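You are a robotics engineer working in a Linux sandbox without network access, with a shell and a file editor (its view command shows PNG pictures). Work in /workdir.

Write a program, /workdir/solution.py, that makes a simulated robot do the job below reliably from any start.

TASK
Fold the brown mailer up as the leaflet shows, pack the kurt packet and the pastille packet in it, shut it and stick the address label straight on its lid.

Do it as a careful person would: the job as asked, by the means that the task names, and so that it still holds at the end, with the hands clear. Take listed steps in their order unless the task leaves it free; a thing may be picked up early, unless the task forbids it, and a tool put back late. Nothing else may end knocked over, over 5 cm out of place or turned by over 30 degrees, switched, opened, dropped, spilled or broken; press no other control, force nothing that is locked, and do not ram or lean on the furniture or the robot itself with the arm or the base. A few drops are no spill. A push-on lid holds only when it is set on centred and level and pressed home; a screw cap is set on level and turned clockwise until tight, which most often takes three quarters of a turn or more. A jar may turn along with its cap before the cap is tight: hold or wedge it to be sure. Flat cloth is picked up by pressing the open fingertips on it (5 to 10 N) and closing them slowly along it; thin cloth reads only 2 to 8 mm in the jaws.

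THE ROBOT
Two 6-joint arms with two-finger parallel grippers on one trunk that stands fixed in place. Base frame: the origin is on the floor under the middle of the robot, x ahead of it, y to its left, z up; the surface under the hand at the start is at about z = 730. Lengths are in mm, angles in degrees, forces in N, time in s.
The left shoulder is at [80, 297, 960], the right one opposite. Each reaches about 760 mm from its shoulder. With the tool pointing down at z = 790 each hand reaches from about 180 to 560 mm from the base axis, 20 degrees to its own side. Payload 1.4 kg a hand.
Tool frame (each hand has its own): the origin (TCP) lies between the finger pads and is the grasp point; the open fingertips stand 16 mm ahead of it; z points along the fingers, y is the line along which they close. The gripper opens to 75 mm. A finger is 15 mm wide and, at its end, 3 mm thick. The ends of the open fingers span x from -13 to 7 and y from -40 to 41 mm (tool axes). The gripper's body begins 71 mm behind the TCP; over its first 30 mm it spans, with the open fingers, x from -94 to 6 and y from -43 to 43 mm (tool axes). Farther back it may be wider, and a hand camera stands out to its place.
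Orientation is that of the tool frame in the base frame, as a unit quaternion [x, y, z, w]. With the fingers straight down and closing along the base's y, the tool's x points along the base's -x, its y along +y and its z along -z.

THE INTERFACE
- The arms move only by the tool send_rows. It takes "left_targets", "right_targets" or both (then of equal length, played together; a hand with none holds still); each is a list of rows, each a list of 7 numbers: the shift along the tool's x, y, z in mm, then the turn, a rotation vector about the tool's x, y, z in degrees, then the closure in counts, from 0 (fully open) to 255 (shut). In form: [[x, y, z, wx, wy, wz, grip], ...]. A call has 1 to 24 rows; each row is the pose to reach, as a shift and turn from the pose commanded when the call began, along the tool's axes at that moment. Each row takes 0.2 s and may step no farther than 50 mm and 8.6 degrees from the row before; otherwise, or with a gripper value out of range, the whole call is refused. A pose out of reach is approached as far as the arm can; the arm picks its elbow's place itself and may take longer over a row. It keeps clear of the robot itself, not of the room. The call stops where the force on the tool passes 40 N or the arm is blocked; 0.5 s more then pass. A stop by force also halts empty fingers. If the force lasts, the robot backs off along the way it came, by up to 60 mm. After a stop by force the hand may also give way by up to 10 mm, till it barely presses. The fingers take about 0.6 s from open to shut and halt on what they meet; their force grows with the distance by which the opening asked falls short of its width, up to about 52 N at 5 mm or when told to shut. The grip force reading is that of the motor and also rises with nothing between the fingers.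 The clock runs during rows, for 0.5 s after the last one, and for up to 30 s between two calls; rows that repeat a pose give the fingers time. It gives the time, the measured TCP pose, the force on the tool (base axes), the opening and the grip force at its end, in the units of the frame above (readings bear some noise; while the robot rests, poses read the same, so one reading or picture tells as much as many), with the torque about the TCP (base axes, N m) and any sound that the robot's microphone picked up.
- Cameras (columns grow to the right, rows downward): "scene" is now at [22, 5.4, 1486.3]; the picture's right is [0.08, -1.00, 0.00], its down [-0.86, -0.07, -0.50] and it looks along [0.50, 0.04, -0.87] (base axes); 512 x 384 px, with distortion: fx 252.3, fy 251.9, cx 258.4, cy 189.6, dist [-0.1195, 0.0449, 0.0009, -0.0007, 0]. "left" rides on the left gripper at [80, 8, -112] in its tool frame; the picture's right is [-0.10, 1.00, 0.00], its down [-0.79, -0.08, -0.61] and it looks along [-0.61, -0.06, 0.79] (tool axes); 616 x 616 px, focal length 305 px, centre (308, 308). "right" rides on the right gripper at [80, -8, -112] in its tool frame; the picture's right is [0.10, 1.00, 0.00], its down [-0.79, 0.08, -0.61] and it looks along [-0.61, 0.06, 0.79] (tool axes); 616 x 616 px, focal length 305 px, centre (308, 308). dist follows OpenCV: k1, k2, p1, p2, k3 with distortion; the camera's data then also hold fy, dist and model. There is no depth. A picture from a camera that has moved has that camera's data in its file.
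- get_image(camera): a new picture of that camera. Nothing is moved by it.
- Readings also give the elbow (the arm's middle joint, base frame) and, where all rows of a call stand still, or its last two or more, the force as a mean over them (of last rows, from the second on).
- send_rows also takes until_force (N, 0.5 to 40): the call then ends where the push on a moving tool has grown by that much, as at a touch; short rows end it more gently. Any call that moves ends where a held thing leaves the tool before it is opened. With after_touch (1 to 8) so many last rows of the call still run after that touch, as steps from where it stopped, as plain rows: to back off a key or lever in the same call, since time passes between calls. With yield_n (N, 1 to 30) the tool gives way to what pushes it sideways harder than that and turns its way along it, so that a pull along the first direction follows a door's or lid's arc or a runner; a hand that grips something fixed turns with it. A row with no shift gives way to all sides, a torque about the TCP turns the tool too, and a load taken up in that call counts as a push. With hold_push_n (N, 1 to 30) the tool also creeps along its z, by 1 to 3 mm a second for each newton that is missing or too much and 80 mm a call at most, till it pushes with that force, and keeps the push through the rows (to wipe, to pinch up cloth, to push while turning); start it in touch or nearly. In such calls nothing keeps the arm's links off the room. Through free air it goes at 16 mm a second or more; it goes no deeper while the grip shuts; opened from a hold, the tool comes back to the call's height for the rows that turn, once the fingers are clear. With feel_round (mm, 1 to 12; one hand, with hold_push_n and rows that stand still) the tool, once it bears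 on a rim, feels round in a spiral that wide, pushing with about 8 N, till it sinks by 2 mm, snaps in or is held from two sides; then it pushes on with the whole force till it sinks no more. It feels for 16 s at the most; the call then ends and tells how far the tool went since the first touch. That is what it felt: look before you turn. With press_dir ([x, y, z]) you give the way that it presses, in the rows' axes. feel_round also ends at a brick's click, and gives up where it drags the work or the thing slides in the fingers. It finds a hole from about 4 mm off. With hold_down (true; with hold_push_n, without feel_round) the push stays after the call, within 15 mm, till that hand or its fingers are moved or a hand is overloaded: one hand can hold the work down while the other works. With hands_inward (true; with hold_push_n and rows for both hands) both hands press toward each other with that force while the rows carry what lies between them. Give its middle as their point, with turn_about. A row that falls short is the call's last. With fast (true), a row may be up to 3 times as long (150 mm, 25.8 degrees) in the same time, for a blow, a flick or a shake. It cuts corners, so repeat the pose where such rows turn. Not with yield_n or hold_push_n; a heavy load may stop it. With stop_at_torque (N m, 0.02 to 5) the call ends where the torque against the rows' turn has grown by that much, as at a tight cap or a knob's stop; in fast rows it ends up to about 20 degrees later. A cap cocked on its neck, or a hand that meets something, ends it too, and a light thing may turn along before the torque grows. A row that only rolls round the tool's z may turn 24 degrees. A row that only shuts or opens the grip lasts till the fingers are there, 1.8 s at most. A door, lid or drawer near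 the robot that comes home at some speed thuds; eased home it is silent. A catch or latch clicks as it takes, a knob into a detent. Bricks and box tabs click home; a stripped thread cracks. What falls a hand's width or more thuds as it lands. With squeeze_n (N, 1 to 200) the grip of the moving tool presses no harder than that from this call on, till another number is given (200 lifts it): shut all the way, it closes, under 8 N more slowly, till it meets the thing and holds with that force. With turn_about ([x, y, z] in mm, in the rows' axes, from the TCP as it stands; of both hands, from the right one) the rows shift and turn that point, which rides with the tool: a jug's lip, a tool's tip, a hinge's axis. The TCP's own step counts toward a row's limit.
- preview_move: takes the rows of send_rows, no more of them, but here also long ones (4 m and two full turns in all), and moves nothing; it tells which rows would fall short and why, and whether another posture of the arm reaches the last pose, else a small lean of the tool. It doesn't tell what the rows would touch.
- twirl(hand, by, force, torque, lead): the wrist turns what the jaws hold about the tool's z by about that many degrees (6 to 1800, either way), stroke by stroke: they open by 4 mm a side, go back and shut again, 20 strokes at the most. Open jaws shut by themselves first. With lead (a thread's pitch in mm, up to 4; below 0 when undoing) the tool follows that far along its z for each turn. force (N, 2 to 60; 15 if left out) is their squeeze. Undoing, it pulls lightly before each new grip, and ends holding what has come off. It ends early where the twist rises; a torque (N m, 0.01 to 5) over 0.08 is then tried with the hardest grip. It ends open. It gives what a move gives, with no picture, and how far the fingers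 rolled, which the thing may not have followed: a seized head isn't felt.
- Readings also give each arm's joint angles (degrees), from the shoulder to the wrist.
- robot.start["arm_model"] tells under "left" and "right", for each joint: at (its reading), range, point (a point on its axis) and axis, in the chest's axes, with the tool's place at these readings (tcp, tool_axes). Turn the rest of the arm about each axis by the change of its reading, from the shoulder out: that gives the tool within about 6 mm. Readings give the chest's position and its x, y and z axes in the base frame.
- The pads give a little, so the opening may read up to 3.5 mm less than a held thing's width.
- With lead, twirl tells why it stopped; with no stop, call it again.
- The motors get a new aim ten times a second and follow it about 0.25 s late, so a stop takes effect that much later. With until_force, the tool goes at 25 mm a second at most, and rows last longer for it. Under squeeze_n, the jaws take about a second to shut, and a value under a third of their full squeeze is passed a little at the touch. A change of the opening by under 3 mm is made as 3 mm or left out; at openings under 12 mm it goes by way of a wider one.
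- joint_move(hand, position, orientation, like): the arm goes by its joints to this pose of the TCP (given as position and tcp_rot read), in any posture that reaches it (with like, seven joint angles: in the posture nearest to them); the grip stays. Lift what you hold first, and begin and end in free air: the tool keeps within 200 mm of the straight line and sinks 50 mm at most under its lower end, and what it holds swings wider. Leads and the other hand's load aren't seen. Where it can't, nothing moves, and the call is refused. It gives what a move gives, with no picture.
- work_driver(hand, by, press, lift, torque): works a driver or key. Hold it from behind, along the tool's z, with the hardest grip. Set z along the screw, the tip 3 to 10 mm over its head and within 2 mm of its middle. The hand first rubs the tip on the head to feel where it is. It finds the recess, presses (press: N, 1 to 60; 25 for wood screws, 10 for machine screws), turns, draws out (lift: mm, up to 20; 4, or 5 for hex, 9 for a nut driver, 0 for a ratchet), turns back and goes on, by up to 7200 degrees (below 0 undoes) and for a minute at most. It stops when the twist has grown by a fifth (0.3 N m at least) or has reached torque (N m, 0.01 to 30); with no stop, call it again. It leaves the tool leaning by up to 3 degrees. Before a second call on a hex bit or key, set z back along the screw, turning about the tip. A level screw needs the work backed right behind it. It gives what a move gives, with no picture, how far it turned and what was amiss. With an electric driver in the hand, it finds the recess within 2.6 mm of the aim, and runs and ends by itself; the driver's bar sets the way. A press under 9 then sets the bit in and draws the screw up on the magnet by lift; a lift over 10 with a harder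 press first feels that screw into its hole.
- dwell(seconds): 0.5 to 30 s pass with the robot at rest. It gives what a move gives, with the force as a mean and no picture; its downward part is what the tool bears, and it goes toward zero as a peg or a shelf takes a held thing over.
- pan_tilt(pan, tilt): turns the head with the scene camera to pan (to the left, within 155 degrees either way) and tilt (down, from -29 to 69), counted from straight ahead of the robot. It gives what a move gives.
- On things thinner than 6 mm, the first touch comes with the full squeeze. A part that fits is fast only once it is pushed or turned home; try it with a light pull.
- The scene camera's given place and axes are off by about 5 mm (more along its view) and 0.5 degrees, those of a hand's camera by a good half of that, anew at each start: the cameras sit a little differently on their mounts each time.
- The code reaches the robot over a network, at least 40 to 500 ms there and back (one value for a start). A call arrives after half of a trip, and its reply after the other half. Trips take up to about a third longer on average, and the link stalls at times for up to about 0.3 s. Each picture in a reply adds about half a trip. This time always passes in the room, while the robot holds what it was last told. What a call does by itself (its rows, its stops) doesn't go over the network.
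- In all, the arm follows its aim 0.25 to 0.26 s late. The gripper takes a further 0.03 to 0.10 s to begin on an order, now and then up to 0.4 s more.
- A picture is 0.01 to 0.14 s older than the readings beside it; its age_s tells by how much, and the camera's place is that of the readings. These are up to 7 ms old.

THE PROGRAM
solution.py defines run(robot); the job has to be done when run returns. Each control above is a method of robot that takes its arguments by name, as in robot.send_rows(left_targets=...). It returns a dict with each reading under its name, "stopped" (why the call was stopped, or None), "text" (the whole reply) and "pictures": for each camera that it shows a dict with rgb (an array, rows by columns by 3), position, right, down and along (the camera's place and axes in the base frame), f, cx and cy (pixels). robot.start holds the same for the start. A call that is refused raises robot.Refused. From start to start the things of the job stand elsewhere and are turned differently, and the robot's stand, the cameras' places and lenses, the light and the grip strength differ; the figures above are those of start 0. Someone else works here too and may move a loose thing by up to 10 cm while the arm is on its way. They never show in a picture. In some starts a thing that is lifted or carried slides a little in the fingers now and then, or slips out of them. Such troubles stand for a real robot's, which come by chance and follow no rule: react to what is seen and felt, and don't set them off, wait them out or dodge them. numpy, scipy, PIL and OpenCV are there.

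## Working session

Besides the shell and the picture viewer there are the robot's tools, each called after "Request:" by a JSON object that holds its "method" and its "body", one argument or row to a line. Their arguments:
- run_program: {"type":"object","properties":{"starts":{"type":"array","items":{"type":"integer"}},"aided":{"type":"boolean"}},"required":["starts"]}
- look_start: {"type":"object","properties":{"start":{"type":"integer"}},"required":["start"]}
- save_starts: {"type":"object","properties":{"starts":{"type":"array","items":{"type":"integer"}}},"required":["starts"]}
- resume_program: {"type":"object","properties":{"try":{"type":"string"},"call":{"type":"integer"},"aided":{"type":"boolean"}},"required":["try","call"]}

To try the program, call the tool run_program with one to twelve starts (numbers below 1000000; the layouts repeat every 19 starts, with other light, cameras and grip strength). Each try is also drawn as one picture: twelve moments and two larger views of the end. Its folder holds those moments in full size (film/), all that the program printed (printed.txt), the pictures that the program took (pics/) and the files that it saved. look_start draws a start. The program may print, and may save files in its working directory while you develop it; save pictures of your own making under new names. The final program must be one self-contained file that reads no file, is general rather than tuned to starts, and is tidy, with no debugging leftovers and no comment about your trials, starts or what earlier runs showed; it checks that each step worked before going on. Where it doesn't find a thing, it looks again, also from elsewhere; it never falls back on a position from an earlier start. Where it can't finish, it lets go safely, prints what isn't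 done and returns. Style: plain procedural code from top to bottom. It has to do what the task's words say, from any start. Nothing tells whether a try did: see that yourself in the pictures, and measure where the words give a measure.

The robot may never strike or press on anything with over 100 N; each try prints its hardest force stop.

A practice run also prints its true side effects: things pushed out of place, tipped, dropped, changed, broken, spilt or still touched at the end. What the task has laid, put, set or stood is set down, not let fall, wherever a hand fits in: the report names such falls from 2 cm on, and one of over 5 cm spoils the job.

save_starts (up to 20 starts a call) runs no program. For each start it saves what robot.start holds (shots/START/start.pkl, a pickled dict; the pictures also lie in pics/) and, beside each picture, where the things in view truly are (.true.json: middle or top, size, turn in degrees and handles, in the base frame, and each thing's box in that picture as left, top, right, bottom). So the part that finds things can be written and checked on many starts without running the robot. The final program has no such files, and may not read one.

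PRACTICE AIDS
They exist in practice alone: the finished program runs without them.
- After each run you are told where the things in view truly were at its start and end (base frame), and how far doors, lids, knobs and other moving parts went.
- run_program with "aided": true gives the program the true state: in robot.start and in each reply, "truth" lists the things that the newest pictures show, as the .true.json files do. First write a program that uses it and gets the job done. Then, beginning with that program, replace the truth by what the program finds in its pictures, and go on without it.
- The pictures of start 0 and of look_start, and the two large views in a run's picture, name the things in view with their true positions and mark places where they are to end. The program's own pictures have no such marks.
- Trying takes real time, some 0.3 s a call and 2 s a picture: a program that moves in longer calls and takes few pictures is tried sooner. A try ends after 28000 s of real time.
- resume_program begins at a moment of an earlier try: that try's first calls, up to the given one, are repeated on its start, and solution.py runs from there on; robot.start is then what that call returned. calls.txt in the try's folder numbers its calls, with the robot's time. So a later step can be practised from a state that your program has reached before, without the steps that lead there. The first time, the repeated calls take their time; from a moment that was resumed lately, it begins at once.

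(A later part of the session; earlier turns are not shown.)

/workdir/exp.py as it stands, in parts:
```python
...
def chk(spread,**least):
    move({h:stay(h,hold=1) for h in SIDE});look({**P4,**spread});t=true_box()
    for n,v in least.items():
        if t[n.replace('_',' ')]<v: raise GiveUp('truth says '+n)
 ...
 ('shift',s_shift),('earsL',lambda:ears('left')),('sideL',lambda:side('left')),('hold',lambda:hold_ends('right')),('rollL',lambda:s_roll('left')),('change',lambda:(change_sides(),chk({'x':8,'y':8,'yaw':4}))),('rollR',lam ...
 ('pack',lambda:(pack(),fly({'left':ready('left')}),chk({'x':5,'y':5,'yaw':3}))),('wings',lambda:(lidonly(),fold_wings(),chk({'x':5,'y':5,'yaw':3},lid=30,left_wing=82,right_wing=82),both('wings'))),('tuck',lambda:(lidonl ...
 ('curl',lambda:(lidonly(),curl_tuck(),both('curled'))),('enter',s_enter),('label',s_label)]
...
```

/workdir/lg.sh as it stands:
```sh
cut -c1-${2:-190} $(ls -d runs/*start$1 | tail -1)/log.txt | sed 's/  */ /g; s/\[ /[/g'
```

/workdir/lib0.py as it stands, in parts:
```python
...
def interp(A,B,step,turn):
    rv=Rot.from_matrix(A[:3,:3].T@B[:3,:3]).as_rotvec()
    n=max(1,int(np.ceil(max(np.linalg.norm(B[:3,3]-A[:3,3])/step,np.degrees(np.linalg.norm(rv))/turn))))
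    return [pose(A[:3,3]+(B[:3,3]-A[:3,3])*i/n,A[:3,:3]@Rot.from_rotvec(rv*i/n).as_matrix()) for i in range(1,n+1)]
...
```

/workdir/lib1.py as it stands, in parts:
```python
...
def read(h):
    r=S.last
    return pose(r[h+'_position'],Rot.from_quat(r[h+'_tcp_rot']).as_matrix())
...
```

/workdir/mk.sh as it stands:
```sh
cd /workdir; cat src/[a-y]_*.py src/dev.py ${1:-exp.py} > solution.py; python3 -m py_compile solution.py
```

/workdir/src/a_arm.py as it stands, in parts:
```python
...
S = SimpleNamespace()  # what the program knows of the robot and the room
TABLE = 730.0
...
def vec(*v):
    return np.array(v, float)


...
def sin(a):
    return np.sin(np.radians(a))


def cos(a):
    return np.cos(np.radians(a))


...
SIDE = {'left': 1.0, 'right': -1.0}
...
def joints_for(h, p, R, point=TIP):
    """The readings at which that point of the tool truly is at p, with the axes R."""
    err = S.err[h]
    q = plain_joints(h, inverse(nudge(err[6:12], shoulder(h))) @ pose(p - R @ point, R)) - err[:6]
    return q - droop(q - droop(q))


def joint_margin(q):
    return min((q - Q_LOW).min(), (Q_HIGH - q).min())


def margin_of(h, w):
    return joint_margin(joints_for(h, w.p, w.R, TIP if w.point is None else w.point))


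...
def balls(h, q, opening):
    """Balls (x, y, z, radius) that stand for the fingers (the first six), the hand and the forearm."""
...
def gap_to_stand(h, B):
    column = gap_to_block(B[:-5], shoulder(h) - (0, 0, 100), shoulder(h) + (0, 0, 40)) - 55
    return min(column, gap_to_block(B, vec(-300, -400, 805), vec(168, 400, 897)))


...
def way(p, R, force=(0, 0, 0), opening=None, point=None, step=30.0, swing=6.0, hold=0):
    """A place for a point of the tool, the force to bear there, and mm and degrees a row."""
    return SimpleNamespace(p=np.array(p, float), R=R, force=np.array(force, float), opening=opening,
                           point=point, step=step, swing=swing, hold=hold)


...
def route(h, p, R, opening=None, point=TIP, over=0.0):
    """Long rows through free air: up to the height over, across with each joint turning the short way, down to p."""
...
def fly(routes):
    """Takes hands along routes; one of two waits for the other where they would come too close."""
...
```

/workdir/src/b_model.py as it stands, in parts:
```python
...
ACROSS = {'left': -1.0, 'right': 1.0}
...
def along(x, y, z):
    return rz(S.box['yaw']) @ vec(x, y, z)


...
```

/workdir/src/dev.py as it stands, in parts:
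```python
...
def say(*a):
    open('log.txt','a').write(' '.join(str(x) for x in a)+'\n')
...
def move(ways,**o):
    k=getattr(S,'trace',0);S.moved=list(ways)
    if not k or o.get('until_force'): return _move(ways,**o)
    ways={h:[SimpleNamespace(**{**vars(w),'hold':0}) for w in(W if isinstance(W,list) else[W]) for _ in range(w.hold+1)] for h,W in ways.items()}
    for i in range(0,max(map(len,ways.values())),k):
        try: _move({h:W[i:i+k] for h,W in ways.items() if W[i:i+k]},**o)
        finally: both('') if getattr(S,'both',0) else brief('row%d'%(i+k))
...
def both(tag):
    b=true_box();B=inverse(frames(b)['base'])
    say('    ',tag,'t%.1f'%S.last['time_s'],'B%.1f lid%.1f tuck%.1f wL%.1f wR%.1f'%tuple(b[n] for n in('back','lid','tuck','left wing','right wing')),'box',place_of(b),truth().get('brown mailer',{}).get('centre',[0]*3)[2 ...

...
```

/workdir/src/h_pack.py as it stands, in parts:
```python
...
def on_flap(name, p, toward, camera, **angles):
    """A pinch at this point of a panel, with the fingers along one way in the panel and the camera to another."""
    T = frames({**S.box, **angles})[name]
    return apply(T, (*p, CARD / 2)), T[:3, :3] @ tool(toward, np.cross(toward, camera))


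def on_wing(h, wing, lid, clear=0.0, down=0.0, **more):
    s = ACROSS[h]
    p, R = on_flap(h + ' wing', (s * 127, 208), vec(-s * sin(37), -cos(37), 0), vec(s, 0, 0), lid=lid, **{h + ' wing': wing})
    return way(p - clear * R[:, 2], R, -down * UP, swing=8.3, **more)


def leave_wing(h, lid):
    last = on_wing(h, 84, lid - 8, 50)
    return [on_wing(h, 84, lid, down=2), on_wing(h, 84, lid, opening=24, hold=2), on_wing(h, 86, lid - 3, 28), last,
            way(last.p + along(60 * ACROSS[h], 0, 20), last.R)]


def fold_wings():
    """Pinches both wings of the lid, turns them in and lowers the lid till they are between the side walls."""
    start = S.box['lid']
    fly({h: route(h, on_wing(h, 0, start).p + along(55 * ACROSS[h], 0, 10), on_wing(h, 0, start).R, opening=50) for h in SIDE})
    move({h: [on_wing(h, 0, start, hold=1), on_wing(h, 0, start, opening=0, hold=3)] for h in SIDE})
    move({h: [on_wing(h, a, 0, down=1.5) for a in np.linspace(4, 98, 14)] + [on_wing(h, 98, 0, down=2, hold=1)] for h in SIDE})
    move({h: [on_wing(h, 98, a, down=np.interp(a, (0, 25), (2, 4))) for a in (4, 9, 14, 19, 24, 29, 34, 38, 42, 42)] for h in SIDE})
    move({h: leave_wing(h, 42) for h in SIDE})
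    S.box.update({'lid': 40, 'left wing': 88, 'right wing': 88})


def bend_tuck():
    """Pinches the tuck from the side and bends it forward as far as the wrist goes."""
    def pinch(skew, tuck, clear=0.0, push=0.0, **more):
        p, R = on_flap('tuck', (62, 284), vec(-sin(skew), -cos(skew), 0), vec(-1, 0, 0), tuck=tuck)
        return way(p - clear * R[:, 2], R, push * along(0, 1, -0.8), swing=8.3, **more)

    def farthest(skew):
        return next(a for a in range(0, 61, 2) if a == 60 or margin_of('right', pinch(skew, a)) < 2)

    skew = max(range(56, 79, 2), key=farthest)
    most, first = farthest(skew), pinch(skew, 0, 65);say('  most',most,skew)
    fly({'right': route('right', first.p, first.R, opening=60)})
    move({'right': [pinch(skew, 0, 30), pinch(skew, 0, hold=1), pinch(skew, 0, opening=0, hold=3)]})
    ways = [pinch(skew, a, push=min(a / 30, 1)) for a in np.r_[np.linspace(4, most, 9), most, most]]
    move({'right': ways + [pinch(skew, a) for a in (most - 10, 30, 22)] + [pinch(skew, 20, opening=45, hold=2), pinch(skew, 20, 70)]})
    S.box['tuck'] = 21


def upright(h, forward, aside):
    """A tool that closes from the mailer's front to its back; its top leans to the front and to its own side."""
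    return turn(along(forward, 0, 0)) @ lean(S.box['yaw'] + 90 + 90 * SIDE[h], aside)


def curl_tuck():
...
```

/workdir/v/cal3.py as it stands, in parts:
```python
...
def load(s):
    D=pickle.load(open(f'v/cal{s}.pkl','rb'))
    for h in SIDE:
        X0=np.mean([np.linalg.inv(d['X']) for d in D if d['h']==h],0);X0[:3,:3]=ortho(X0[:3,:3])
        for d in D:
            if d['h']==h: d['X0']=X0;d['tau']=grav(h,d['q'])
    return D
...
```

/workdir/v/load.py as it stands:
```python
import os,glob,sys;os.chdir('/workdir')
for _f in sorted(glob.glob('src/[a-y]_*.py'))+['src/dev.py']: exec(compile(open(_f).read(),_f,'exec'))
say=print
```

```bash
cd /workdir; cat > v/tuck4.py <<'E'
exec(open('v/load.py').read())
import pickle,glob
f=sorted(glob.glob('ck/56_390*.pkl'))[-1];vars(S).update(pickle.load(open(f,'rb')))
base=dict(S.box)
for (x,y,yaw) in [(462,38,-90),(430,38,-90)]:
  print('box',x,y,yaw)
  S.box={**base,'x':x,'y':y,'yaw':yaw}
  for lid in (0,15):
   print(' lid',lid,'   tuck:',''.join('%6d'%t for t in range(0,131,10)))
   for h in ('right',):
    s=ACROSS[h]
    for cam in (1,-1):
      for b in (40,48,55,63,70,78,85,92,100,110):
        row=''
        for tuck in range(0,131,10):
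            p,R=on_flap('tuck',(s*60,284),vec(-s*sin(b),-cos(b),0),vec(0,cam,0),lid=lid,tuck=tuck)
            q=joints_for(h,p,R);B=balls(h,q,0)
            m=joint_margin(q);low=(B[6:,2]-B[6:,3]).min()-TABLE
            row+='%5d%s'%(m,'!' if low<8 or gap_to_stand(h,B)<10 else ' ')
        if sum(int(v.strip('!'))>0 for v in row.split())>=3: print('  ',h[0],'%2d'%cam,'%3d    '%b,row)
E
python3 v/tuck4.py
```

```text
box 462 38 -90
 lid 0    tuck:      0    10    20    30    40    50    60    70    80    90   100   110   120   130
   r  1  40         9     9    10    11    12    15    17    20    21     5    -8   -20   -29   -36 
   r  1  48         9     9    10    11    13    15    18    21    22     7    -4   -15   -24   -31 
   r  1  55         8     8     9    11    13    15    18    21    23    10     0   -10   -19   -26 
   r  1  63         5     6     7     9    11    14    17    20    24    14     4    -4   -12   -19 
   r  1  70         0     1     3     6     9    12    16    19    23    17     9     1    -6   -12 
   r  1  78       -14   -10    -5    -1     3     7    12    17    21    21    15     9     3    -2 
   r  1  85       -39   -31   -23   -15    -8    -1     5    12    14    14    14    14    14    11 
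   r  1  92       -50   -60   -53   -43   -32   -21   -10     1     7     7     7     7     7     8 
   r  1 100       -23   -28   -34   -40   -46   -53   -61   -52   -35     0     0     2     3     5 
   r -1  40       -11    31    49    54    51    48    44    39    20     1   -13   -25   -33   -38!
   r -1  48        15    39    51    53    50    47    43    36    18     1   -13   -24   -32   -37!
   r -1  55        27    40    44    47    50    46    42    34    17     1   -11   -22   -29   -34!
   r -1  63        29    32    35    38    41    43    42    32    16     2    -9   -18   -25   -30 
   r -1  70        22    25    27    30    32    34    36    30    16     4    -5   -14   -21   -26 
   r -1  78        15    17    19    21    23    24    25    26    16     7    -1    -8   -13   -18 
   r -1  85        11    12    13    14    15    16    17    17    16     9     4     0    -4    -6 
   r -1  92         9     9     9     9     9     9     9     9     9     9     9     6    -5   -16 
 lid 15    tuck:      0    10    20    30    40    50    60    70    80    90   100   110   120   130
   r  1  40         8     9    10    12    15    18    22     7    -8   -21   -32   -39   -45!  -49!
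   r  1  48         8     9    11    13    16    19    22     8    -5   -17   -26   -34   -40   -45!
   r  1  55         7     9    11    13    16    19    22    11    -1   -12   -21   -29   -36   -41 
   r  1  63         5     7     9    12    15    18    22    13     3    -6   -15   -22   -29   -35 
   r  1  70         0     3     6    10    13    17    21    16     7    -1    -8   -15   -22   -27 
   r  1  78        -9    -5     0     4     9    14    19    19    12     6     0    -5   -10   -15 
   r  1  85       -28   -20   -12    -5     1     9    15    15    15    14    10     7     4     1 
   r  1  92       -58   -47   -37   -26   -15    -4     7     8     8     8     8     8     9     9 
   r  1 100       -34   -40   -47   -54   -62   -51   -36    -7     0     1     3     5     7     8 
   r -1  40        46    56    54    51    46    38    26     5   -12   -26   -36   -42!  -45!  -47!
   r -1  48        50    55    53    50    44    37    23     4   -12   -25   -35   -41   -44!  -46!
   r -1  55        43    47    51    50    43    36    21     3   -11   -24   -32   -38   -42!  -44!
   r -1  63        34    37    41    44    43    35    19     3    -9   -20   -29   -34   -38!  -41!
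   r -1  70        27    30    32    35    37    31    18     4    -7   -17   -24   -30   -33   -36!
   r -1  78        19    21    23    25    26    27    16     6    -3   -11   -17   -22   -25   -28 
   r -1  85        13    15    16    17    18    18    13     6     0    -4    -8   -11   -13   -15 
   r -1  92        10    10    10    10     9     8     6     6     5     6     0   -10   -21   -32 
box 430 38 -90
 lid 0    tuck:      0    10    20    30    40    50    60    70    80    90   100   110   120   130
   r  1  40         8     8     8    10    11    14    16    20    16     0   -14   -26   -35   -42 
   r  1  48         8     8     9    10    12    14    17    20    17     2   -10   -21   -30   -37 
   r  1  55         6     7     8    10    12    14    17    20    18     5    -6   -16   -25   -32 
   r  1  63         3     4     6     8    10    13    17    20    20     9    -1   -10   -18   -25 
   r  1  70        -2     0     2     5     8    11    15    19    21    12     3    -4   -11   -18 
   r  1  78       -16   -11    -7    -2     2     7    12    17    22    16     9     3    -2    -7 
   r  1  85       -40   -32   -24   -16    -9    -1     5    12    15    15    15    12     9     6 
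   r  1  92       -51   -60   -53   -42   -32   -21    -9     1     8     8     8     8     8     8 
   r  1 100       -25   -31   -37   -43   -50   -57   -57   -44   -24     0     1     2     4     6 
   r -1  40        18    37    53    55    53    49    42    36    17    -2   -19   -31   -39   -44!
   r -1  48        28    45    52    54    52    48    40    34    14    -3   -18   -30   -38   -42!
   r -1  55        36    41    45    49    51    47    40    31    13    -3   -17   -28   -35   -40 
   r -1  63        29    33    36    39    42    45    40    28    12    -2   -14   -24   -31   -36 
   r -1  70        23    25    28    31    33    36    38    25    12     0   -11   -20   -27   -31 
   r -1  78        16    18    20    22    24    25    27    22    11     1    -6   -14   -19   -23 
   r -1  85        12    13    14    15    16    17    18    18    11     4    -1    -6    -9   -12 
   r -1  92        10    10    10    10    10    10     9     8     7     6     6     6    -4   -16 
 lid 15    tuck:      0    10    20    30    40    50    60    70    80    90   100   110   120   130
   r  1  40         7     7     9    11    14    17    20     1   -14   -28   -38   -46   -51!  -55!
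   r  1  48         7     8    10    12    15    18    19     3   -10   -23   -33   -41   -47   -51!
   r  1  55         6     7     9    12    15    18    19     5    -7   -18   -27   -35   -42   -47 
   r  1  63         3     5     8    11    14    18    20     8    -2   -12   -21   -28   -35   -40 
   r  1  70         0     2     5     9    12    17    20    11     1    -6   -14   -21   -27   -33 
   r  1  78       -11    -6    -1     3     8    14    19    13     7     0    -5   -10   -16   -21 
   r  1  85       -29   -21   -13    -5     1     8    16    15    12     8     5     2     0    -3 
   r  1  92       -57   -47   -36   -25   -14    -3     8     9     9     9     9     9    10    10 
   r  1 100       -36   -43   -50   -58   -56   -44   -27    -2     1     2     4     5     7     9 
   r  1 110       -46   -49   -51   -54  -126  -128  -115   -93   -66   -41    -9     9    12    14 
   r -1  40        50    58    56    50    40    33    23     1   -17!  -32!  -42   -48!  -51!  -52!
   r -1  48        51    56    55    46    38    31    20     0   -18   -31   -41   -46   -50!  -51!
   r -1  55        44    48    52    44    36    30    17    -1   -17   -30   -39   -44   -48!  -50!
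   r -1  63        35    39    42    43    36    30    15    -1   -15   -27   -35   -41   -44!  -46!
   r -1  70        28    31    34    36    36    28    13     0   -13   -23   -30   -36   -39   -42!
   r -1  78        20    22    24    26    28    22    11     0    -9   -17   -23   -28   -31   -33 
   r -1  85        14    16    17    18    19    16     8     1    -4   -10   -14   -17   -19   -20 
   r -1  92        11    10     9     7     5     3     2     1     0     0     0   -10   -21   -32 
```

```bash
cd /workdir; python3 - <<'E'
s=open('src/h_pack.py').read()
s=s.replace("""    move({h: leave_wing(h, 42) for h in SIDE})
    S.box.update({'lid': 40, 'left wing': 88, 'right wing': 88})
""","""    S.box.update({'lid': 42, 'left wing': 88, 'right wing': 88})
""")
a=s.index('def bend_tuck');b=s.index('def upright')
s=s[:a]+'''def bend_tuck():
    """The right hand goes over from its wing to the tuck, bends it as far as the wrist goes and draws the lid down by it."""
    def pinch(skew, tuck, lid=42, clear=0.0, force=(0, 0, 0), **more):
        p, R = on_flap('tuck', (62, 284), vec(-sin(skew), -cos(skew), 0), vec(-1, 0, 0), lid=lid, tuck=tuck)
        return way(p - clear * R[:, 2], R, along(*force), swing=8.3, **more)

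    def farthest(skew):
        return next(a for a in range(0, 71, 2) if a == 70 or margin_of('right', pinch(skew, a, 38)) < 2)

    skew = max(range(56, 79, 2), key=farthest)
    most, first = farthest(skew), pinch(skew, 0, clear=70);say('  most',most,skew)
    move({'right': leave_wing('right', 42), 'left': [on_wing('left', 90, 42, down=4), on_wing('left', 87, 42, down=6)]})
    fly({'right': route('right', first.p, first.R, opening=70)})
    move({'right': [pinch(skew, 0, clear=30), pinch(skew, 0, hold=1), pinch(skew, 0, opening=0, hold=3)]})
    move({'left': leave_wing('left', 42), 'right': [pinch(skew, 0, force=(0, 0, -1.5))]})
    ways = [pinch(skew, a, np.interp(a, (0, 30), (42, 38)), force=(0, min(a / 30, 0.7), -0.7)) for a in np.r_[np.linspace(4, most, 9), most, most]]
    ways += [pinch(skew, tuck, lid, force=(0, 0, -down))
             for tuck, lid, down in ((most - 10, 40, 1), (36, 45, 2), (29, 51, 2.5), (25, 57, 3), (24, 62, 3), (24, 62, 3), (24, 55, 1), (23, 47, 0))]
    move({'right': ways + [pinch(skew, 22, 43), pinch(skew, 22, 43, opening=45, hold=2), pinch(skew, 22, 43, 70)]})
    S.box['tuck'] = 22


'''+s[b:]
open('src/h_pack.py','w').write(s)
e=open('exp.py').read()
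e=e.replace("fold_wings(),chk({'x':5,'y':5,'yaw':3},lid=30,left_wing=82,right_wing=82),both('wings'))","fold_wings(),both('wings'))")
open('exp.py','w').write(e)
E
sh mk.sh; N=30 python3 v/mock.py 56 390.6 | uniq | cut -c1-150
```

```text
GRAZE ---- done wings 401.8
beyond reach right [392.  -25.8 857.7] [ 14.4  58.2 127.  -92.3  27.5  92.5]
GRAZE ---- done tuck 425.8
  GRAZE move t437 right -2 row 1 ball 7 tuck
  GRAZE move t438 right -5 row 0 ball 7 tuck
  GRAZE move t439 right -10 row 2 ball 10 tuck
  GRAZE move t440 right -10 row 0 ball 10 tuck
  GRAZE move t441 right -8 row 0 ball 10 tuck
  GRAZE move t443 right -3 row 0 ball 7 tuck
GRAZE ---- done curl 445.9
  GRAZE move t457 left 0 row 1 ball 7 tuck
  GRAZE move t458 left -1 row 1 ball 7 tuck
  GRAZE move t459 left -3 row 1 ball 7 tuck
  GRAZE move t460 left -5 row 1 ball 7 tuck
  GRAZE move t462 left -12 row 1 ball 7 tuck
  GRAZE move t463 left -19 row 1 ball 7 tuck
  GRAZE move t464 left -19 row 0 ball 7 tuck
  GRAZE move t465 left -19 row 0 ball 7 tuck
  GRAZE move t466 left -19 row 0 ball 7 tuck
  GRAZE move t467 left -14 row 0 ball 7 tuck
GRAZE ---- done enter 476.7
  GRAZE arms t496 15 [-64.  40. 134.] [  3.   2. 127.]
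GRAZE ---- done label 512.4
mock ok: 122 s, 67 calls, 8 pictures
```

```bash
cd /workdir; sed -i 's/(29, 51, 2.5), (25, 57, 3), (24, 62, 3), (24, 62, 3), (24, 55, 1), (23, 47, 0)/(29, 51, 2.5), (22, 57, 3), (17, 61, 3), (17, 61, 3), (21, 55, 1), (23, 47, 0)/' src/h_pack.py; sh mk.sh; N=3 python3 v/mock.py 56 390.6 | uniq | cut -c1-150
```

```text
GRAZE ---- done wings 401.8
GRAZE ---- done tuck 425.4
  GRAZE move t436 right -2 row 1 ball 7 tuck
mock ok: 121 s, 67 calls, 8 pictures
```

Request:
{"method": "resume_program", "body": {
  "try": "060_start56",
  "call": 216,
  "aided": true
}}

```text
start 56: the program ran to its end; ended at 518 s after 106 calls; force stops 0; side effects: none; picture: runs/062_start56/film.png
truly, at the start (base frame, mm): brown mailer middle [443.0, 67.0, 731.0], turned -123.0 degrees; kurt packet middle [291.0, 396.0, 740.0], turned -94.0 degrees; brown mailer inside top [446.0, 65.0, 733.0], turned -123.0 degrees; pastille packet middle [337.0, 253.0, 739.0], turned 94.0 degrees; address label middle [480.0, -373.0, 805.0], turned -71.0 degrees; brown mailer right front ear middle [296.0, 15.0, 731.0], turned to -0.0 degrees (shut 90.0, open 0.0); brown mailer right inner wall middle [333.0, -99.0, 731.0], turned to 0.0 degrees (shut 90.0, open 0.0); brown mailer right wall top middle [352.0, -71.0, 731.0], turned to 0.0 degrees (shut 90.0, open 0.0); brown mailer right outer wall middle [371.0, -42.0, 731.0], turned to 0.0 degrees (shut 90.0, open 0.0); brown mailer front wall middle [363.0, 119.0, 731.0], turned to 0.0 degrees (shut 90.0, open 0.0); brown mailer right back ear middle [453.0, -88.0, 731.0], turned to 0.0 degrees (shut 90.0, open 0.0); brown mailer left front ear middle [432.0, 222.0, 731.0], turned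 to -0.0 degrees (shut 90.0, open 0.0); brown mailer back wall middle [522.0, 14.0, 731.0], turned to -0.0 degrees (shut 90.0, open 0.0); brown mailer left outer wall middle [514.0, 175.0, 731.0], turned to 0.0 degrees (shut 90.0, open 0.0); brown mailer left wall top middle [533.0, 204.0, 731.0], turned to 0.0 degrees (shut 90.0, open 0.0); brown mailer right lid wing middle [541.0, -130.0, 731.0], turned to 0.0 degrees (shut 90.0, open 0.0)
truly, at the end (base frame, mm): address label middle [467.0, 44.0, 794.0], turned -89.0 degrees; brown mailer right wall top middle [477.0, -56.0, 795.0], turned to 86.3 degrees (shut 90.0, open 0.0); brown mailer left wall top middle [470.0, 134.0, 795.0], turned to 84.5 degrees (shut 90.0, open 0.0); brown mailer right outer wall middle [477.0, -59.0, 763.0], turned to 89.6 degrees (shut 90.0, open 0.0); brown mailer left outer wall middle [470.0, 137.0, 763.0], turned to 89.6 degrees (shut 90.0, open 0.0); brown mailer right lid wing middle [477.0, -48.0, 769.0], turned to 89.0 degrees (shut 90.0, open 0.0); brown mailer right inner wall middle [477.0, -52.0, 764.0], turned to 93.1 degrees (shut 90.0, open 0.0); brown mailer left lid wing middle [470.0, 126.0, 769.0], turned to 89.0 degrees (shut 90.0, open 0.0); brown mailer left inner wall middle [470.0, 130.0, 764.0], turned to 94.8 degrees (shut 90.0, open 0.0); label feeder middle [511.0, -361.0, 767.0], turned -72.0 degrees; brown mailer lid middle [474.0, 39.0, 792.0], turned to 91.0 degrees (shut 90.0, open 0.0); brown mailer front wall middle [409.0, 37.0, 763.0], turned to 89.2 degrees (shut 90.0, open 0.0); brown mailer tuck flap middle [412.0, 37.0, 762.0], turned to 88.6 degrees (shut 90.0, open 0.0); brown mailer back wall middle [537.0, 41.0, 763.0], turned to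 91.1 degrees (shut 90.0, open 0.0); leaflet middle [721.0, 342.0, 863.0], turned -74.0 degrees
truly, parts that move: brown mailer right front ear turns from 90 (shut) to 0 (open) degrees: -0 at the start, -0 to 89.6 on the way, 89.6 at the end; brown mailer right inner wall turns from 90 (shut) to 0 (open) degrees: 0 at the start, 0 to 93.1 on the way, 93.1 at the end; brown mailer right wall top turns from 90 (shut) to 0 (open) degrees: 0 at the start, 0 to 86.5 on the way, 86.3 at the end; brown mailer right outer wall turns from 90 (shut) to 0 (open) degrees: 0 at the start, 0 to 89.6 on the way, 89.6 at the end; brown mailer front wall turns from 90 (shut) to 0 (open) degrees: 0 at the start, 0 to 89.5 on the way, 89.2 at the end; brown mailer right back ear turns from 90 (shut) to 0 (open) degrees: 0 at the start, 0 to 89.6 on the way, 89.6 at the end; brown mailer left front ear turns from 90 (shut) to 0 (open) degrees: -0 at the start, -0 to 89.6 on the way, 89.6 at the end; brown mailer back wall turns from 90 (shut) to 0 (open) degrees: -0 at the start, -0 to 91.2 on the way, 91.1 at the end
```

```bash
cd /workdir; sh lg.sh 56 230 | sed 's/aim//g; s/ row[0-9]*//' | grep -avE "shares|places|stroke|park" | head -90
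```

```text
RESTORED /workdir/ck/56_390.6.pkl 390.6
 wings t402.1 B89.0 lid49.1 tuck-1.0 wL95.3 wR102.0 box [462. 37. -87.] 737.0 5 l[-85 -6 104] off[-3 4 4] rot[1 1 0] f[0 3 8] r[83 -13 110] off[2 3 10] rot[2 3 -2] f[3 -4 11]
CHECKPOINT wings 402.1
 {wR102, wL95, tR86, tL85, iR93, iL95, oR90, oL90, lid49, beR90}
 most 58 76
 t404.1 B89.0 lid44.1 tuck-1.0 wL87.5 wR87.5 box [463. 39. -88.] 731.0 0 r[95 -17 97] off[2 -1 -2] rot[0 0 0] f[-2 1 -6] l[-91 -10 105] off[-3 3 5] rot[2 -1 1] f[2 -1 6]
 t405.7 B89.4 lid44.1 tuck-1.0 wL87.5 wR87.5 box [463. 39. -88.] 731.0 0 r[155 -57 153] off[0 1 5] rot[1 1 0] f[-3 2 -4] l[-91 -10 104] off[-4 3 5] rot[1 -1 1] f[2 -1 6]
 t410.9 B89.0 lid44.1 tuck-3.8 wL87.4 wR87.6 box [465. 41. -88.] 732.0 0 r[62 -39 181] off[-3 -2 -2] rot[-1 0 1] f[2 -5 1]
 t412.1 B89.0 lid44.0 tuck-3.7 wL87.4 wR87.6 box [466. 41. -88.] 732.0 0 r[62 -40 181] off[-3 -2 -2] rot[-1 0 1] f[2 -6 3]
 t413.6 B89.0 lid41.7 tuck-0.8 wL87.3 wR87.3 box [465. 42. -88.] 731.0 0 l[-87 -16 96] off[0 -1 -3] rot[0 0 -1] f[1 0 -1] r[63 -38 182] off[-3 0 -1] rot[0 0 0] f[1 -6 4]
 t415.2 B89.0 lid41.6 tuck-0.7 wL87.3 wR87.3 box [465. 42. -88.] 731.0 0 l[-151 -49 157] off[-1 6 9] rot[2 -1 0] f[3 3 -2] r[63 -38 182] off[-3 0 -1] rot[0 0 0] f[2 -6 4]
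 t416.6 B89.0 lid42.7 tuck14.7 wL87.5 wR87.5 box [467. 41. -88.] 732.0 0 r[63 -45 175] off[-2 -4 -3] rot[-4 0 1] f[1 2 4]
 t418.0 B89.0 lid46.8 tuck35.7 wL87.9 wR87.9 box [475. 41. -88.] 732.0 0 r[63 -54 160] off[-2 -3 -5] rot[-4 0 1] f[1 -4 5]
 t419.6 B89.0 lid47.5 tuck36.7 wL87.9 wR87.9 box [475. 40. -88.] 732.0 0 r[62 -58 159] off[-1 -3 -4] rot[-1 0 0] f[-1 5 -6]
 t421.2 B89.0 lid63.7 tuck11.5 wL88.4 wR88.4 box [474. 35. -90.] 731.0 0 r[62 -78 133] off[1 2 -1] rot[0 0 -1] f[0 4 6]
 t422.6 B89.0 lid42.6 tuck21.4 wL87.6 wR87.6 box [473. 39. -90.] 731.0 0 r[64 -49 173] off[0 3 2] rot[2 0 -1] f[-1 -2 -5]
 t425.1 B89.0 lid42.5 tuck18.5 wL87.6 wR87.6 box [473. 39. -90.] 731.0 0 r[134 -63 177] off[1 3 -1] rot[0 0 -1] f[-2 4 -6]
 t426.1 B89.0 lid42.5 tuck18.5 wL87.6 wR87.6 box [473. 39. -90.] 731.0 0 l[-152 -65 153] off[0 2 5] rot[1 0 -1] f[3 3 -3] r[134 -67 177] off[2 -1 -1] rot[0 0 0] f[-2 5 -6]
 LOOK 17 t426 share 0.84 x 475±0.1(473) y 42±0.1(39) yaw -89±0.1(-90)
 bent t426.1 B89.0 lid42.5 tuck18.5 wL87.6 wR87.6 box [473. 39. -90.] 731.0 0 l[-152 -65 153] off[0 2 5] rot[1 0 -1] f[3 3 -3] r[134 -67 177] off[2 -1 -1] rot[0 0 0] f[-2 5 -6]
 PROFILE bent share 0.90 x 475(473) y 43(39) yaw -90(-90) lid 45(42) tuck 16(18)
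CHECKPOINT tuck 426.1
 {wR88, wL88, tR86, tL85, feL90, tuck18, oR90, iR93, oL90, iL95, lid42, F90}
 t432.8 B91.2 lid42.5 tuck18.5 wL87.6 wR87.6 box [473. 39. -90.] 731.0 0 l[-20 91 66] off[5 0 8] rot[0 -1 -1] f[3 12 -2] r[0 -87 214] off[-1 0 8] rot[1 1 0] f[-1 0 2]
 t433.8 B91.2 lid42.5 tuck18.5 wL87.6 wR87.6 box [473. 39. -90.] 731.0 0 l[-1 80 48] off[4 -2 0] rot[0 0 -1] f[3 15 -2] r[3 -71 192] off[1 0 0] rot[0 0 0] f[9 -11 -3]
 t434.8 B91.2 lid42.4 tuck18.7 wL87.6 wR87.6 box [473. 39. -90.] 731.0 0 l[0 82 48] off[4 1 0] rot[0 0 -1] f[4 14 -2] r[0 -64 188] off[-1 1 2] rot[1 0 0] f[9 -12 -3]
 t436.0 B91.2 lid44.7 tuck29.2 wL87.8 wR87.8 box [475. 38. -89.] 731.0 0 r[0 -70 176] off[0 0 -1] rot[0 0 0] f[-5 7 4] l[-1 78 46] off[3 -2 -2] rot[0 0 -1] f[3 13 -1]
 t437.1 B91.2 lid47.4 tuck42.0 wL87.9 wR87.9 box [475. 38. -89.] 731.0 0 r[0 -75 159] off[1 -2 -2] rot[-1 0 0] f[-4 3 4] l[-1 77 46] off[3 -3 -2] rot[0 0 -1] f[3 14 -1]
 t438.2 B91.2 lid47.9 tuck56.9 wL87.9 wR88.0 box [475. 38. -89.] 731.0 0 r[1 -75 140] off[2 -4 -4] rot[-1 -1 -1] f[-2 -4 5] l[-1 78 46] off[3 -2 -2] rot[0 0 -1] f[1 8 -1]
 t439.2 B91.1 lid48.5 tuck80.8 wL88.0 wR88.0 box [475. 38. -89.] 731.0 0 r[0 -67 119] off[1 -4 -8] rot[-2 0 0] f[-8 7 1] l[0 78 46] off[3 -2 -2] rot[0 0 -1] f[0 2 -2]
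 t440.4 B91.1 lid48.2 tuck98.4 wL87.9 wR88.0 box [476. 38. -88.] 731.0 0 r[1 -56 108] off[3 -6 -5] rot[-2 -1 0] f[-6 4 1] l[0 79 46] off[3 0 -2] rot[0 0 -1] f[2 11 0]
 t441.7 B90.8 lid44.4 tuck117.9 wL87.7 wR87.7 box [481. 38. -87.] 732.0 0 r[3 -40 106] off[5 -1 1] rot[0 -1 0] f[-5 1 1] l[0 78 46] off[1 4 -2] rot[1 1 -1] f[3 13 0]
 t442.7 B90.7 lid42.4 tuck121.7 wL87.5 wR87.5 box [481. 38. -87.] 731.0 0 r[2 -35 108] off[5 4 4] rot[1 -1 -1] f[-5 2 0] l[0 79 47] off[1 5 -1] rot[1 0 -1] f[3 13 -2]
 t444.6 B90.7 lid39.5 tuck92.2 wL87.0 wR87.1 box [481. 38. -87.] 731.0 0 r[-5 -56 127] off[-1 9 5] rot[2 1 -1] f[7 -9 1] l[0 78 46] off[1 4 -2] rot[1 1 0] f[4 12 -2]
 t445.8 B90.7 lid39.7 tuck64.7 wL87.1 wR87.2 box [481. 38. -87.] 731.0 0 r[-7 -74 153] off[-3 4 4] rot[2 1 0] f[6 -11 -2] l[0 79 46] off[1 5 -2] rot[1 0 0] f[2 6 -2]
 t447.0 B90.7 lid39.7 tuck64.6 wL87.1 wR87.2 box [480. 39. -87.] 731.0 0 r[-4 -103 187] off[-1 1 0] rot[0 0 0] f[-6 9 1] l[-42 77 98] off[-2 -1 -2] rot[0 0 0] f[0 -1 -2]
 curled t447.0 B90.7 lid39.7 tuck64.6 wL87.1 wR87.2 box [480. 39. -87.] 731.0 0 r[-4 -103 187] off[-1 1 0] rot[0 0 0] f[-6 9 1] l[-42 77 98] off[-2 -1 -2] rot[0 0 0] f[0 -1 -2]
CHECKPOINT curl 447.0
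 {lid40, wL87, B91, tuck65, tL85, iL95, oL90, feL90, wR87, F90, tR86, iR93}
 t450.9 B90.7 lid39.7 tuck64.6 wL87.1 wR87.2 box [480. 39. -87.] 731.0 0 l[-12 28 120] off[3 -5 1] rot[-1 0 -1] f[3 10 0] r[6 -61 167] off[1 1 2] rot[0 0 0] f[-1 0 3]
 t451.7 B90.7 lid40.5 tuck64.6 wL87.2 wR87.3 box [480. 39. -87.] 731.0 0 l[-11 30 117] off[4 2 2] rot[1 -1 -1] f[4 13 0] r[6 -60 159] off[1 0 1] rot[0 0 0] f[0 -1 4]
 t452.7 B90.7 lid44.6 tuck68.5 wL87.8 wR87.7 box [480. 39. -87.] 731.0 0 r[8 -65 138] off[3 -3 -4] rot[-1 -1 0] f[-1 -1 3] l[-11 26 114] off[3 3 2] rot[1 -1 -1] f[4 12 3]
 t454.1 B91.0 lid55.3 tuck86.3 wL88.2 wR88.2 box [480. 38. -87.] 731.0 0 r[14 -67 106] off[10 -12 -18] rot[-4 -3 1] f[-4 2 -3] l[-17 17 105] off[-1 -5 -5] rot[-1 1 0] f[2 11 1]
 t455.1 B91.0 lid59.1 tuck111.7 wL88.3 wR88.2 box [480. 39. -87.] 731.0 0 r[9 -50 103] off[3 -3 -9] rot[-2 -1 1] f[1 -5 4] l[-16 13 102] off[-1 -6 -6] rot[-1 1 0] f[3 11 2]
 t456.1 B91.0 lid65.3 tuck114.8 wL88.4 wR88.4 box [480. 39. -87.] 731.0 0 r[9 -52 91] off[3 -2 -6] rot[-1 0 0] f[-1 -2 4] l[-17 10 94] off[-2 -4 -8] rot[-1 1 -1] f[3 11 2]
 t457.2 B91.2 lid73.3 tuck113.4 wL88.6 wR88.6 box [480. 39. -87.] 731.0 0 r[8 -55 75] off[3 1 -2] rot[0 0 0] f[0 -2 5] l[-17 6 86] off[-2 -2 -8] rot[0 1 -1] f[3 11 1]
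 t458.2 B91.2 lid76.8 tuck112.4 wL88.7 wR88.7 box [480. 39. -87.] 731.0 0 r[9 -56 68] off[3 2 -2] rot[0 0 0] f[0 -1 4] l[-17 4 82] off[-2 -1 -8] rot[0 1 -1] f[3 12 2]
 t459.2 B91.2 lid76.8 tuck112.2 wL88.7 wR88.7 box [480. 39. -87.] 731.0 0 r[9 -56 67] off[3 3 0] rot[0 0 0] f[0 -3 4] l[-17 4 82] off[-2 -1 -7] rot[0 1 -1] f[1 6 1]
 t460.2 B91.2 lid77.8 tuck99.4 wL88.7 wR88.7 box [480. 39. -87.] 731.0 0 r[5 -68 73] off[0 1 -1] rot[0 0 0] f[-4 5 -5] l[-17 4 81] off[-2 0 -6] rot[0 1 0] f[2 12 2]
 t461.6 B91.2 lid80.7 tuck97.6 wL88.8 wR88.8 box [480. 39. -87.] 731.0 0 r[30 -117 126] off[-3 2 2] rot[0 1 0] f[-5 4 -2] l[-17 4 78] off[-2 1 -7] rot[1 1 0] f[1 5 2]
 t462.7 B91.2 lid86.8 tuck92.7 wL88.9 wR88.9 box [479. 39. -87.] 731.0 0 l[-19 3 71] off[-4 1 -7] rot[1 1 0] f[0 2 5]
 t463.7 B91.2 lid90.9 tuck88.7 wL89.0 wR89.0 box [479. 40. -86.] 731.0 0 l[-18 3 65] off[-4 3 -4] rot[1 1 0] f[0 2 13]
 t464.7 B91.2 lid90.9 tuck88.7 wL89.0 wR89.0 box [479. 40. -86.] 731.0 0 l[-18 3 65] off[-4 3 -4] rot[1 2 0] f[1 3 16]
 t465.7 B91.2 lid90.9 tuck88.7 wL89.0 wR89.0 box [479. 40. -86.] 731.0 0 l[-18 3 65] off[-4 3 -4] rot[1 2 0] f[0 3 15]
 t466.7 B91.2 lid90.9 tuck88.7 wL89.0 wR89.0 box [479. 40. -86.] 731.0 0 l[-17 2 64] off[-3 2 -5] rot[1 1 0] f[-3 0 4]
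 t468.0 B91.2 lid90.9 tuck88.7 wL89.0 wR89.0 box [479. 40. -86.] 731.0 0 l[-13 11 146] off[1 11 8] rot[3 0 0] f[-1 -1 -2]
 t471.8 B89.0 lid90.9 tuck90.0 wL89.0 wR89.0 box [479. 40. -86.] 731.0 0 l[-205 -21 150] off[-1 2 0] rot[0 0 0] f[-1 10 0] r[199 -43 152] off[3 2 2] rot[0 0 -1] f[1 -7 -1]
 LOOK 18 t472 share 0.95 x 482±0.1(482) y 41±0.2(41) yaw -87±0.1(-87)
 end t471.8 B91.2 lid90.9 tuck88.7 wL89.0 wR89.0 box [481.8 41.1 -86.9] 0 None l[-204 -27 150] off[-1 2 0] rot[0 0 0] f[-1 10 0] r[201 -43 152] off[3 2 2] rot[0 0 -1] f[1 -7 -1]
 later t477.3 B91.2 lid90.9 tuck88.7 wL89.0 wR89.0 box [481.8 41.1 -86.9] 0 None l[-204 -28 150] off[-1 2 0] rot[0 0 0] f[0 9 0] r[201 -42 152] off[3 2 2] rot[0 0 -1] f[1 -8 -2]
CHECKPOINT enter 477.3
 {tL85, tR86, oR90, oL90, wR89, wL89, iR93, iL95, lid91, F89, tuck89, B91}
 label [485. -373. 805.] -71.0 namespace(camera=-1, skew=-5, slope=30) {'name': 'address label', 'centre': [480.0, -373.0, 805.0], 'size': [76.0, 100.0, 0.0], 'yaw': -71.0, 'tilt': 0, 'foot_top_z': [804.0, 806.0]}
 LAB before t485.2 [480.0, -373.0, 805.0] -71.0 0 on box [413. -24. 75.] 16 tip [426. -394. 781.] [1. -0. -3.] w66.1 f [-2. 0. 4.] feeder [511.0, -362.0, 767.0] lid90.9 [481.8 41.1 -86.9]
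 LAB scooped t487.1 [480.0, -373.0, 808.0] -71.0 0 on box [413. -24. 78.] 16 tip [456. -387. 807.] [3. -3. 4.] w56.0 f [-2. -2. -8.] feeder [511.0, -362.0, 767.0] lid90.9 [481.8 41.1 -86.9]
 LAB pinched t489.5 [475.0, -374.0, 824.0] -71.0 35 on box [414. -30. 94.] 16 tip [453. -380. 816.] [1. 4. 8.] w5.6 f [-1. 1. 6.] feeder [511.0, -362.0, 767.0] lid90.9 [481.8 41.1 -86.9]
 LAB peeling t491.6 [499.0, -371.0, 835.0] -72.0 35 on box [412. -5. 105.] 15 tip [477. -379. 848.] [3. -2. -0.] w0.2 f [-0. -1. -4.] feeder [511.0, -361.0, 767.0] lid90.9 [481.8 41.1 -86.9]
 LAB peeled t493.9 [524.0, -362.0, 899.0] -72.0 64 on box [405. 20. 169.] 15 tip [516. -365. 924.] [3. -2. 3.] w0.2 f [-7. -1. -2.] feeder [511.0, -361.0, 767.0] lid90.9 [481.8 41.1 -86.9]
 LAB over t497.1 [488.0, 51.0, 878.0] -87.0 57 on box [-10. 7. 148.] -0 tip [482. 45. 902.] [-3. 4. 2.] w0.2 f [-0. 1. 3.] feeder None lid90.9 [481.8 41.1 -86.9]
 LAB touch t499.2 [489.0, 50.0, 847.0] -87.0 57 on box [-9. 8. 117.] -0 tip [482. 44. 872.] [-2. 3. 3.] w0.2 f [-1. 0. 3.] feeder None lid90.9 [481.8 41.1 -86.9]
 LAB laid t502.1 [475.0, 46.0, 802.0] -88.0 2 on box [-5. -4. 72.] -1 tip [450. 39. 803.] [1. 0. 3.] w0.2 f [0. 0. 5.] feeder None lid91.0 [479. 41. -87.]
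 LAB held t507.6 [475.0, 47.0, 802.0] -89.0 2 on box [-5. -4. 72.] -2 tip [450. 40. 803.] [1. 1. 3.] w0.2 f [0. 0. 3.] feeder None lid91.0 [479. 42. -87.]
 LAB left go t510.5 [467.0, 44.0, 795.0] -89.0 2 on box [-5. -6. 65.] -1 tip [375. 41. 836.] [1. 6. -0.] w14.2 f [2. 6. -2.] feeder [511.0, -361.0, 767.0] lid91.0 [473. 39. -88.]
 LAB end t517.0 [467.0, 44.0, 794.0] -89.0 2 on box [-4. -15. 64.] -2 tip [464. -164. 881.] [1. -3. 1.] w14.2 f [-12. -1. -2.] feeder [511.0, -361.0, 767.0] lid91.0 [481.8 41.1 -86.9]
CHECKPOINT label 517.0
 {tR86, tL84, oR90, oL90, wR89, iR93, wL89, iL95, lid91, F89, tuck89, B91}
```

View /workdir/runs/062_start56/film.png

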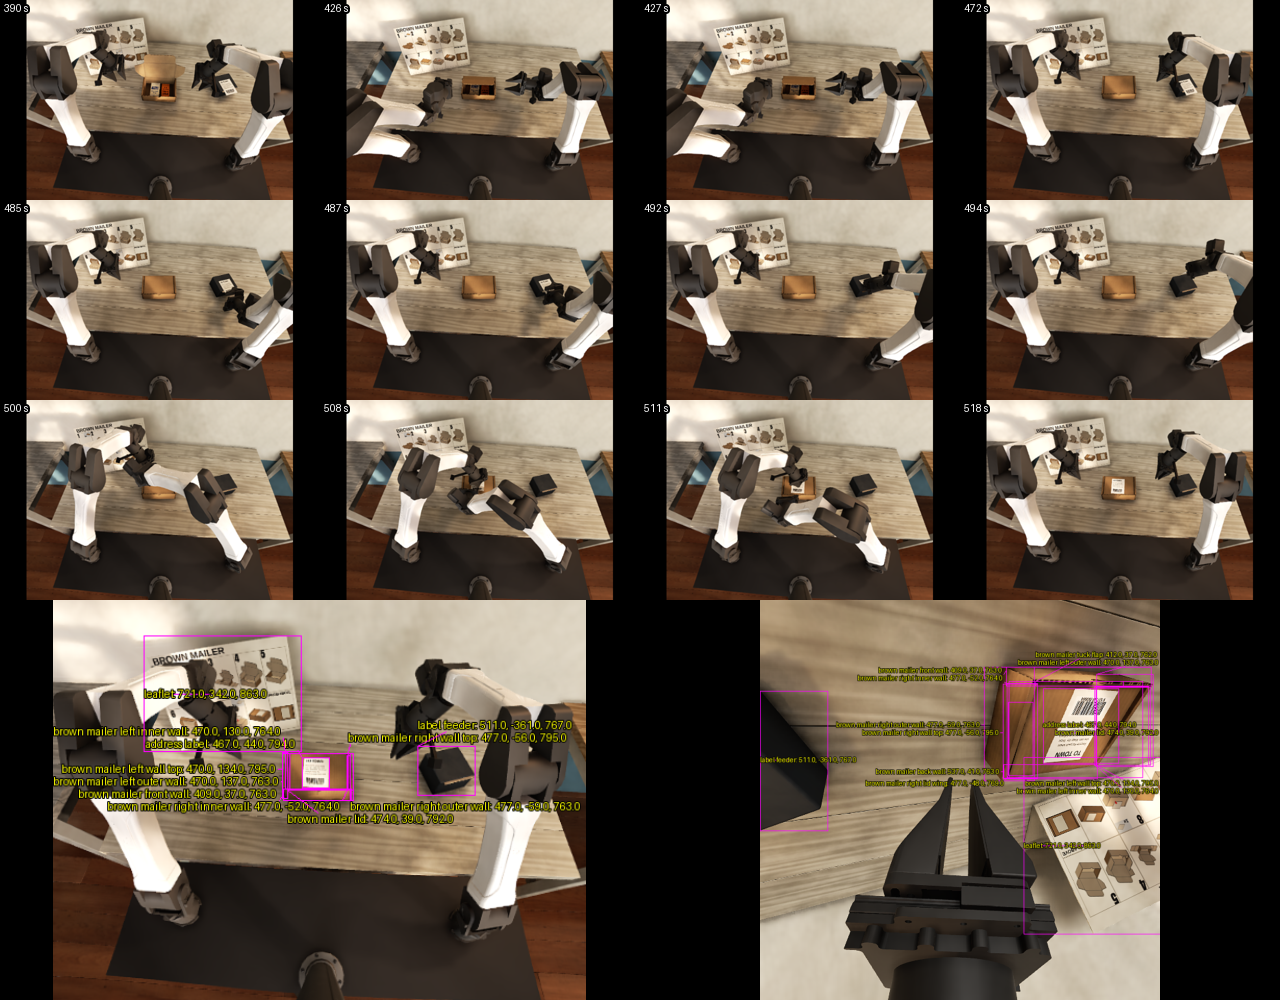

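```bash
cd /workdir; ls runs/062_start56/pics | grep png | tr '\n' ' '; cat runs/062_start56/printed.txt | tail -20 | cut -c1-1500; cat mont.py | head -20
```

```text
277_scene.png 278_left.png 279_right.png 280_scene.png 281_left.png 282_right.png 318_scene.png 319_left.png 320_right.png 322_scene.png 324_right.png 327_right.png 328_scene.png 330_right.png 331_scene.png 333_right.png 334_scene.png 336_right.png 337_scene.png 339_right.png 340_scene.png 342_right.png 343_left.png 344_scene.png 346_right.png 347_left.png 348_scene.png 350_right.png 351_left.png 352_scene.png 354_right.png 355_left.png 356_scene.png 358_right.png 359_left.png 360_scene.png 363_right.png 364_left.png 365_scene.png import sys,glob
from PIL import Image, ImageDraw
# usage: mont.py out cols scale files...
out=sys.argv[1];cols=int(sys.argv[2]);sc=float(sys.argv[3]);fs=sys.argv[4:]
ims=[]
for f in fs:
    im=Image.open(f).convert('RGB')
    if im.size==(616,616): im=im.rotate(180)
    w=int(616*sc); h=int(im.size[1]*w/im.size[0])
    im=im.resize((w,h),Image.LANCZOS)
    ImageDraw.Draw(im).text((4,4),f.split('/')[-1],fill=(255,0,0))
    ims.append(im)
w=max(i.size[0] for i in ims);h=max(i.size[1] for i in ims)
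W=Image.new('RGB',(w*cols,h*((len(ims)+cols-1)//cols)))
for i,im in enumerate(ims): W.paste(im,((i%cols)*w,(i//cols)*h))
W.save(out)
```

```bash
cd /workdir/runs/062_start56/pics; python3 /workdir/mont.py /tmp/m.png 4 0.6 324_right.png 327_right.png 330_right.png 333_right.png 339_right.png 342_right.png 343_left.png 347_left.png 350_right.png 351_left.png 358_right.png 364_left.png
```

```text
(no output)
```

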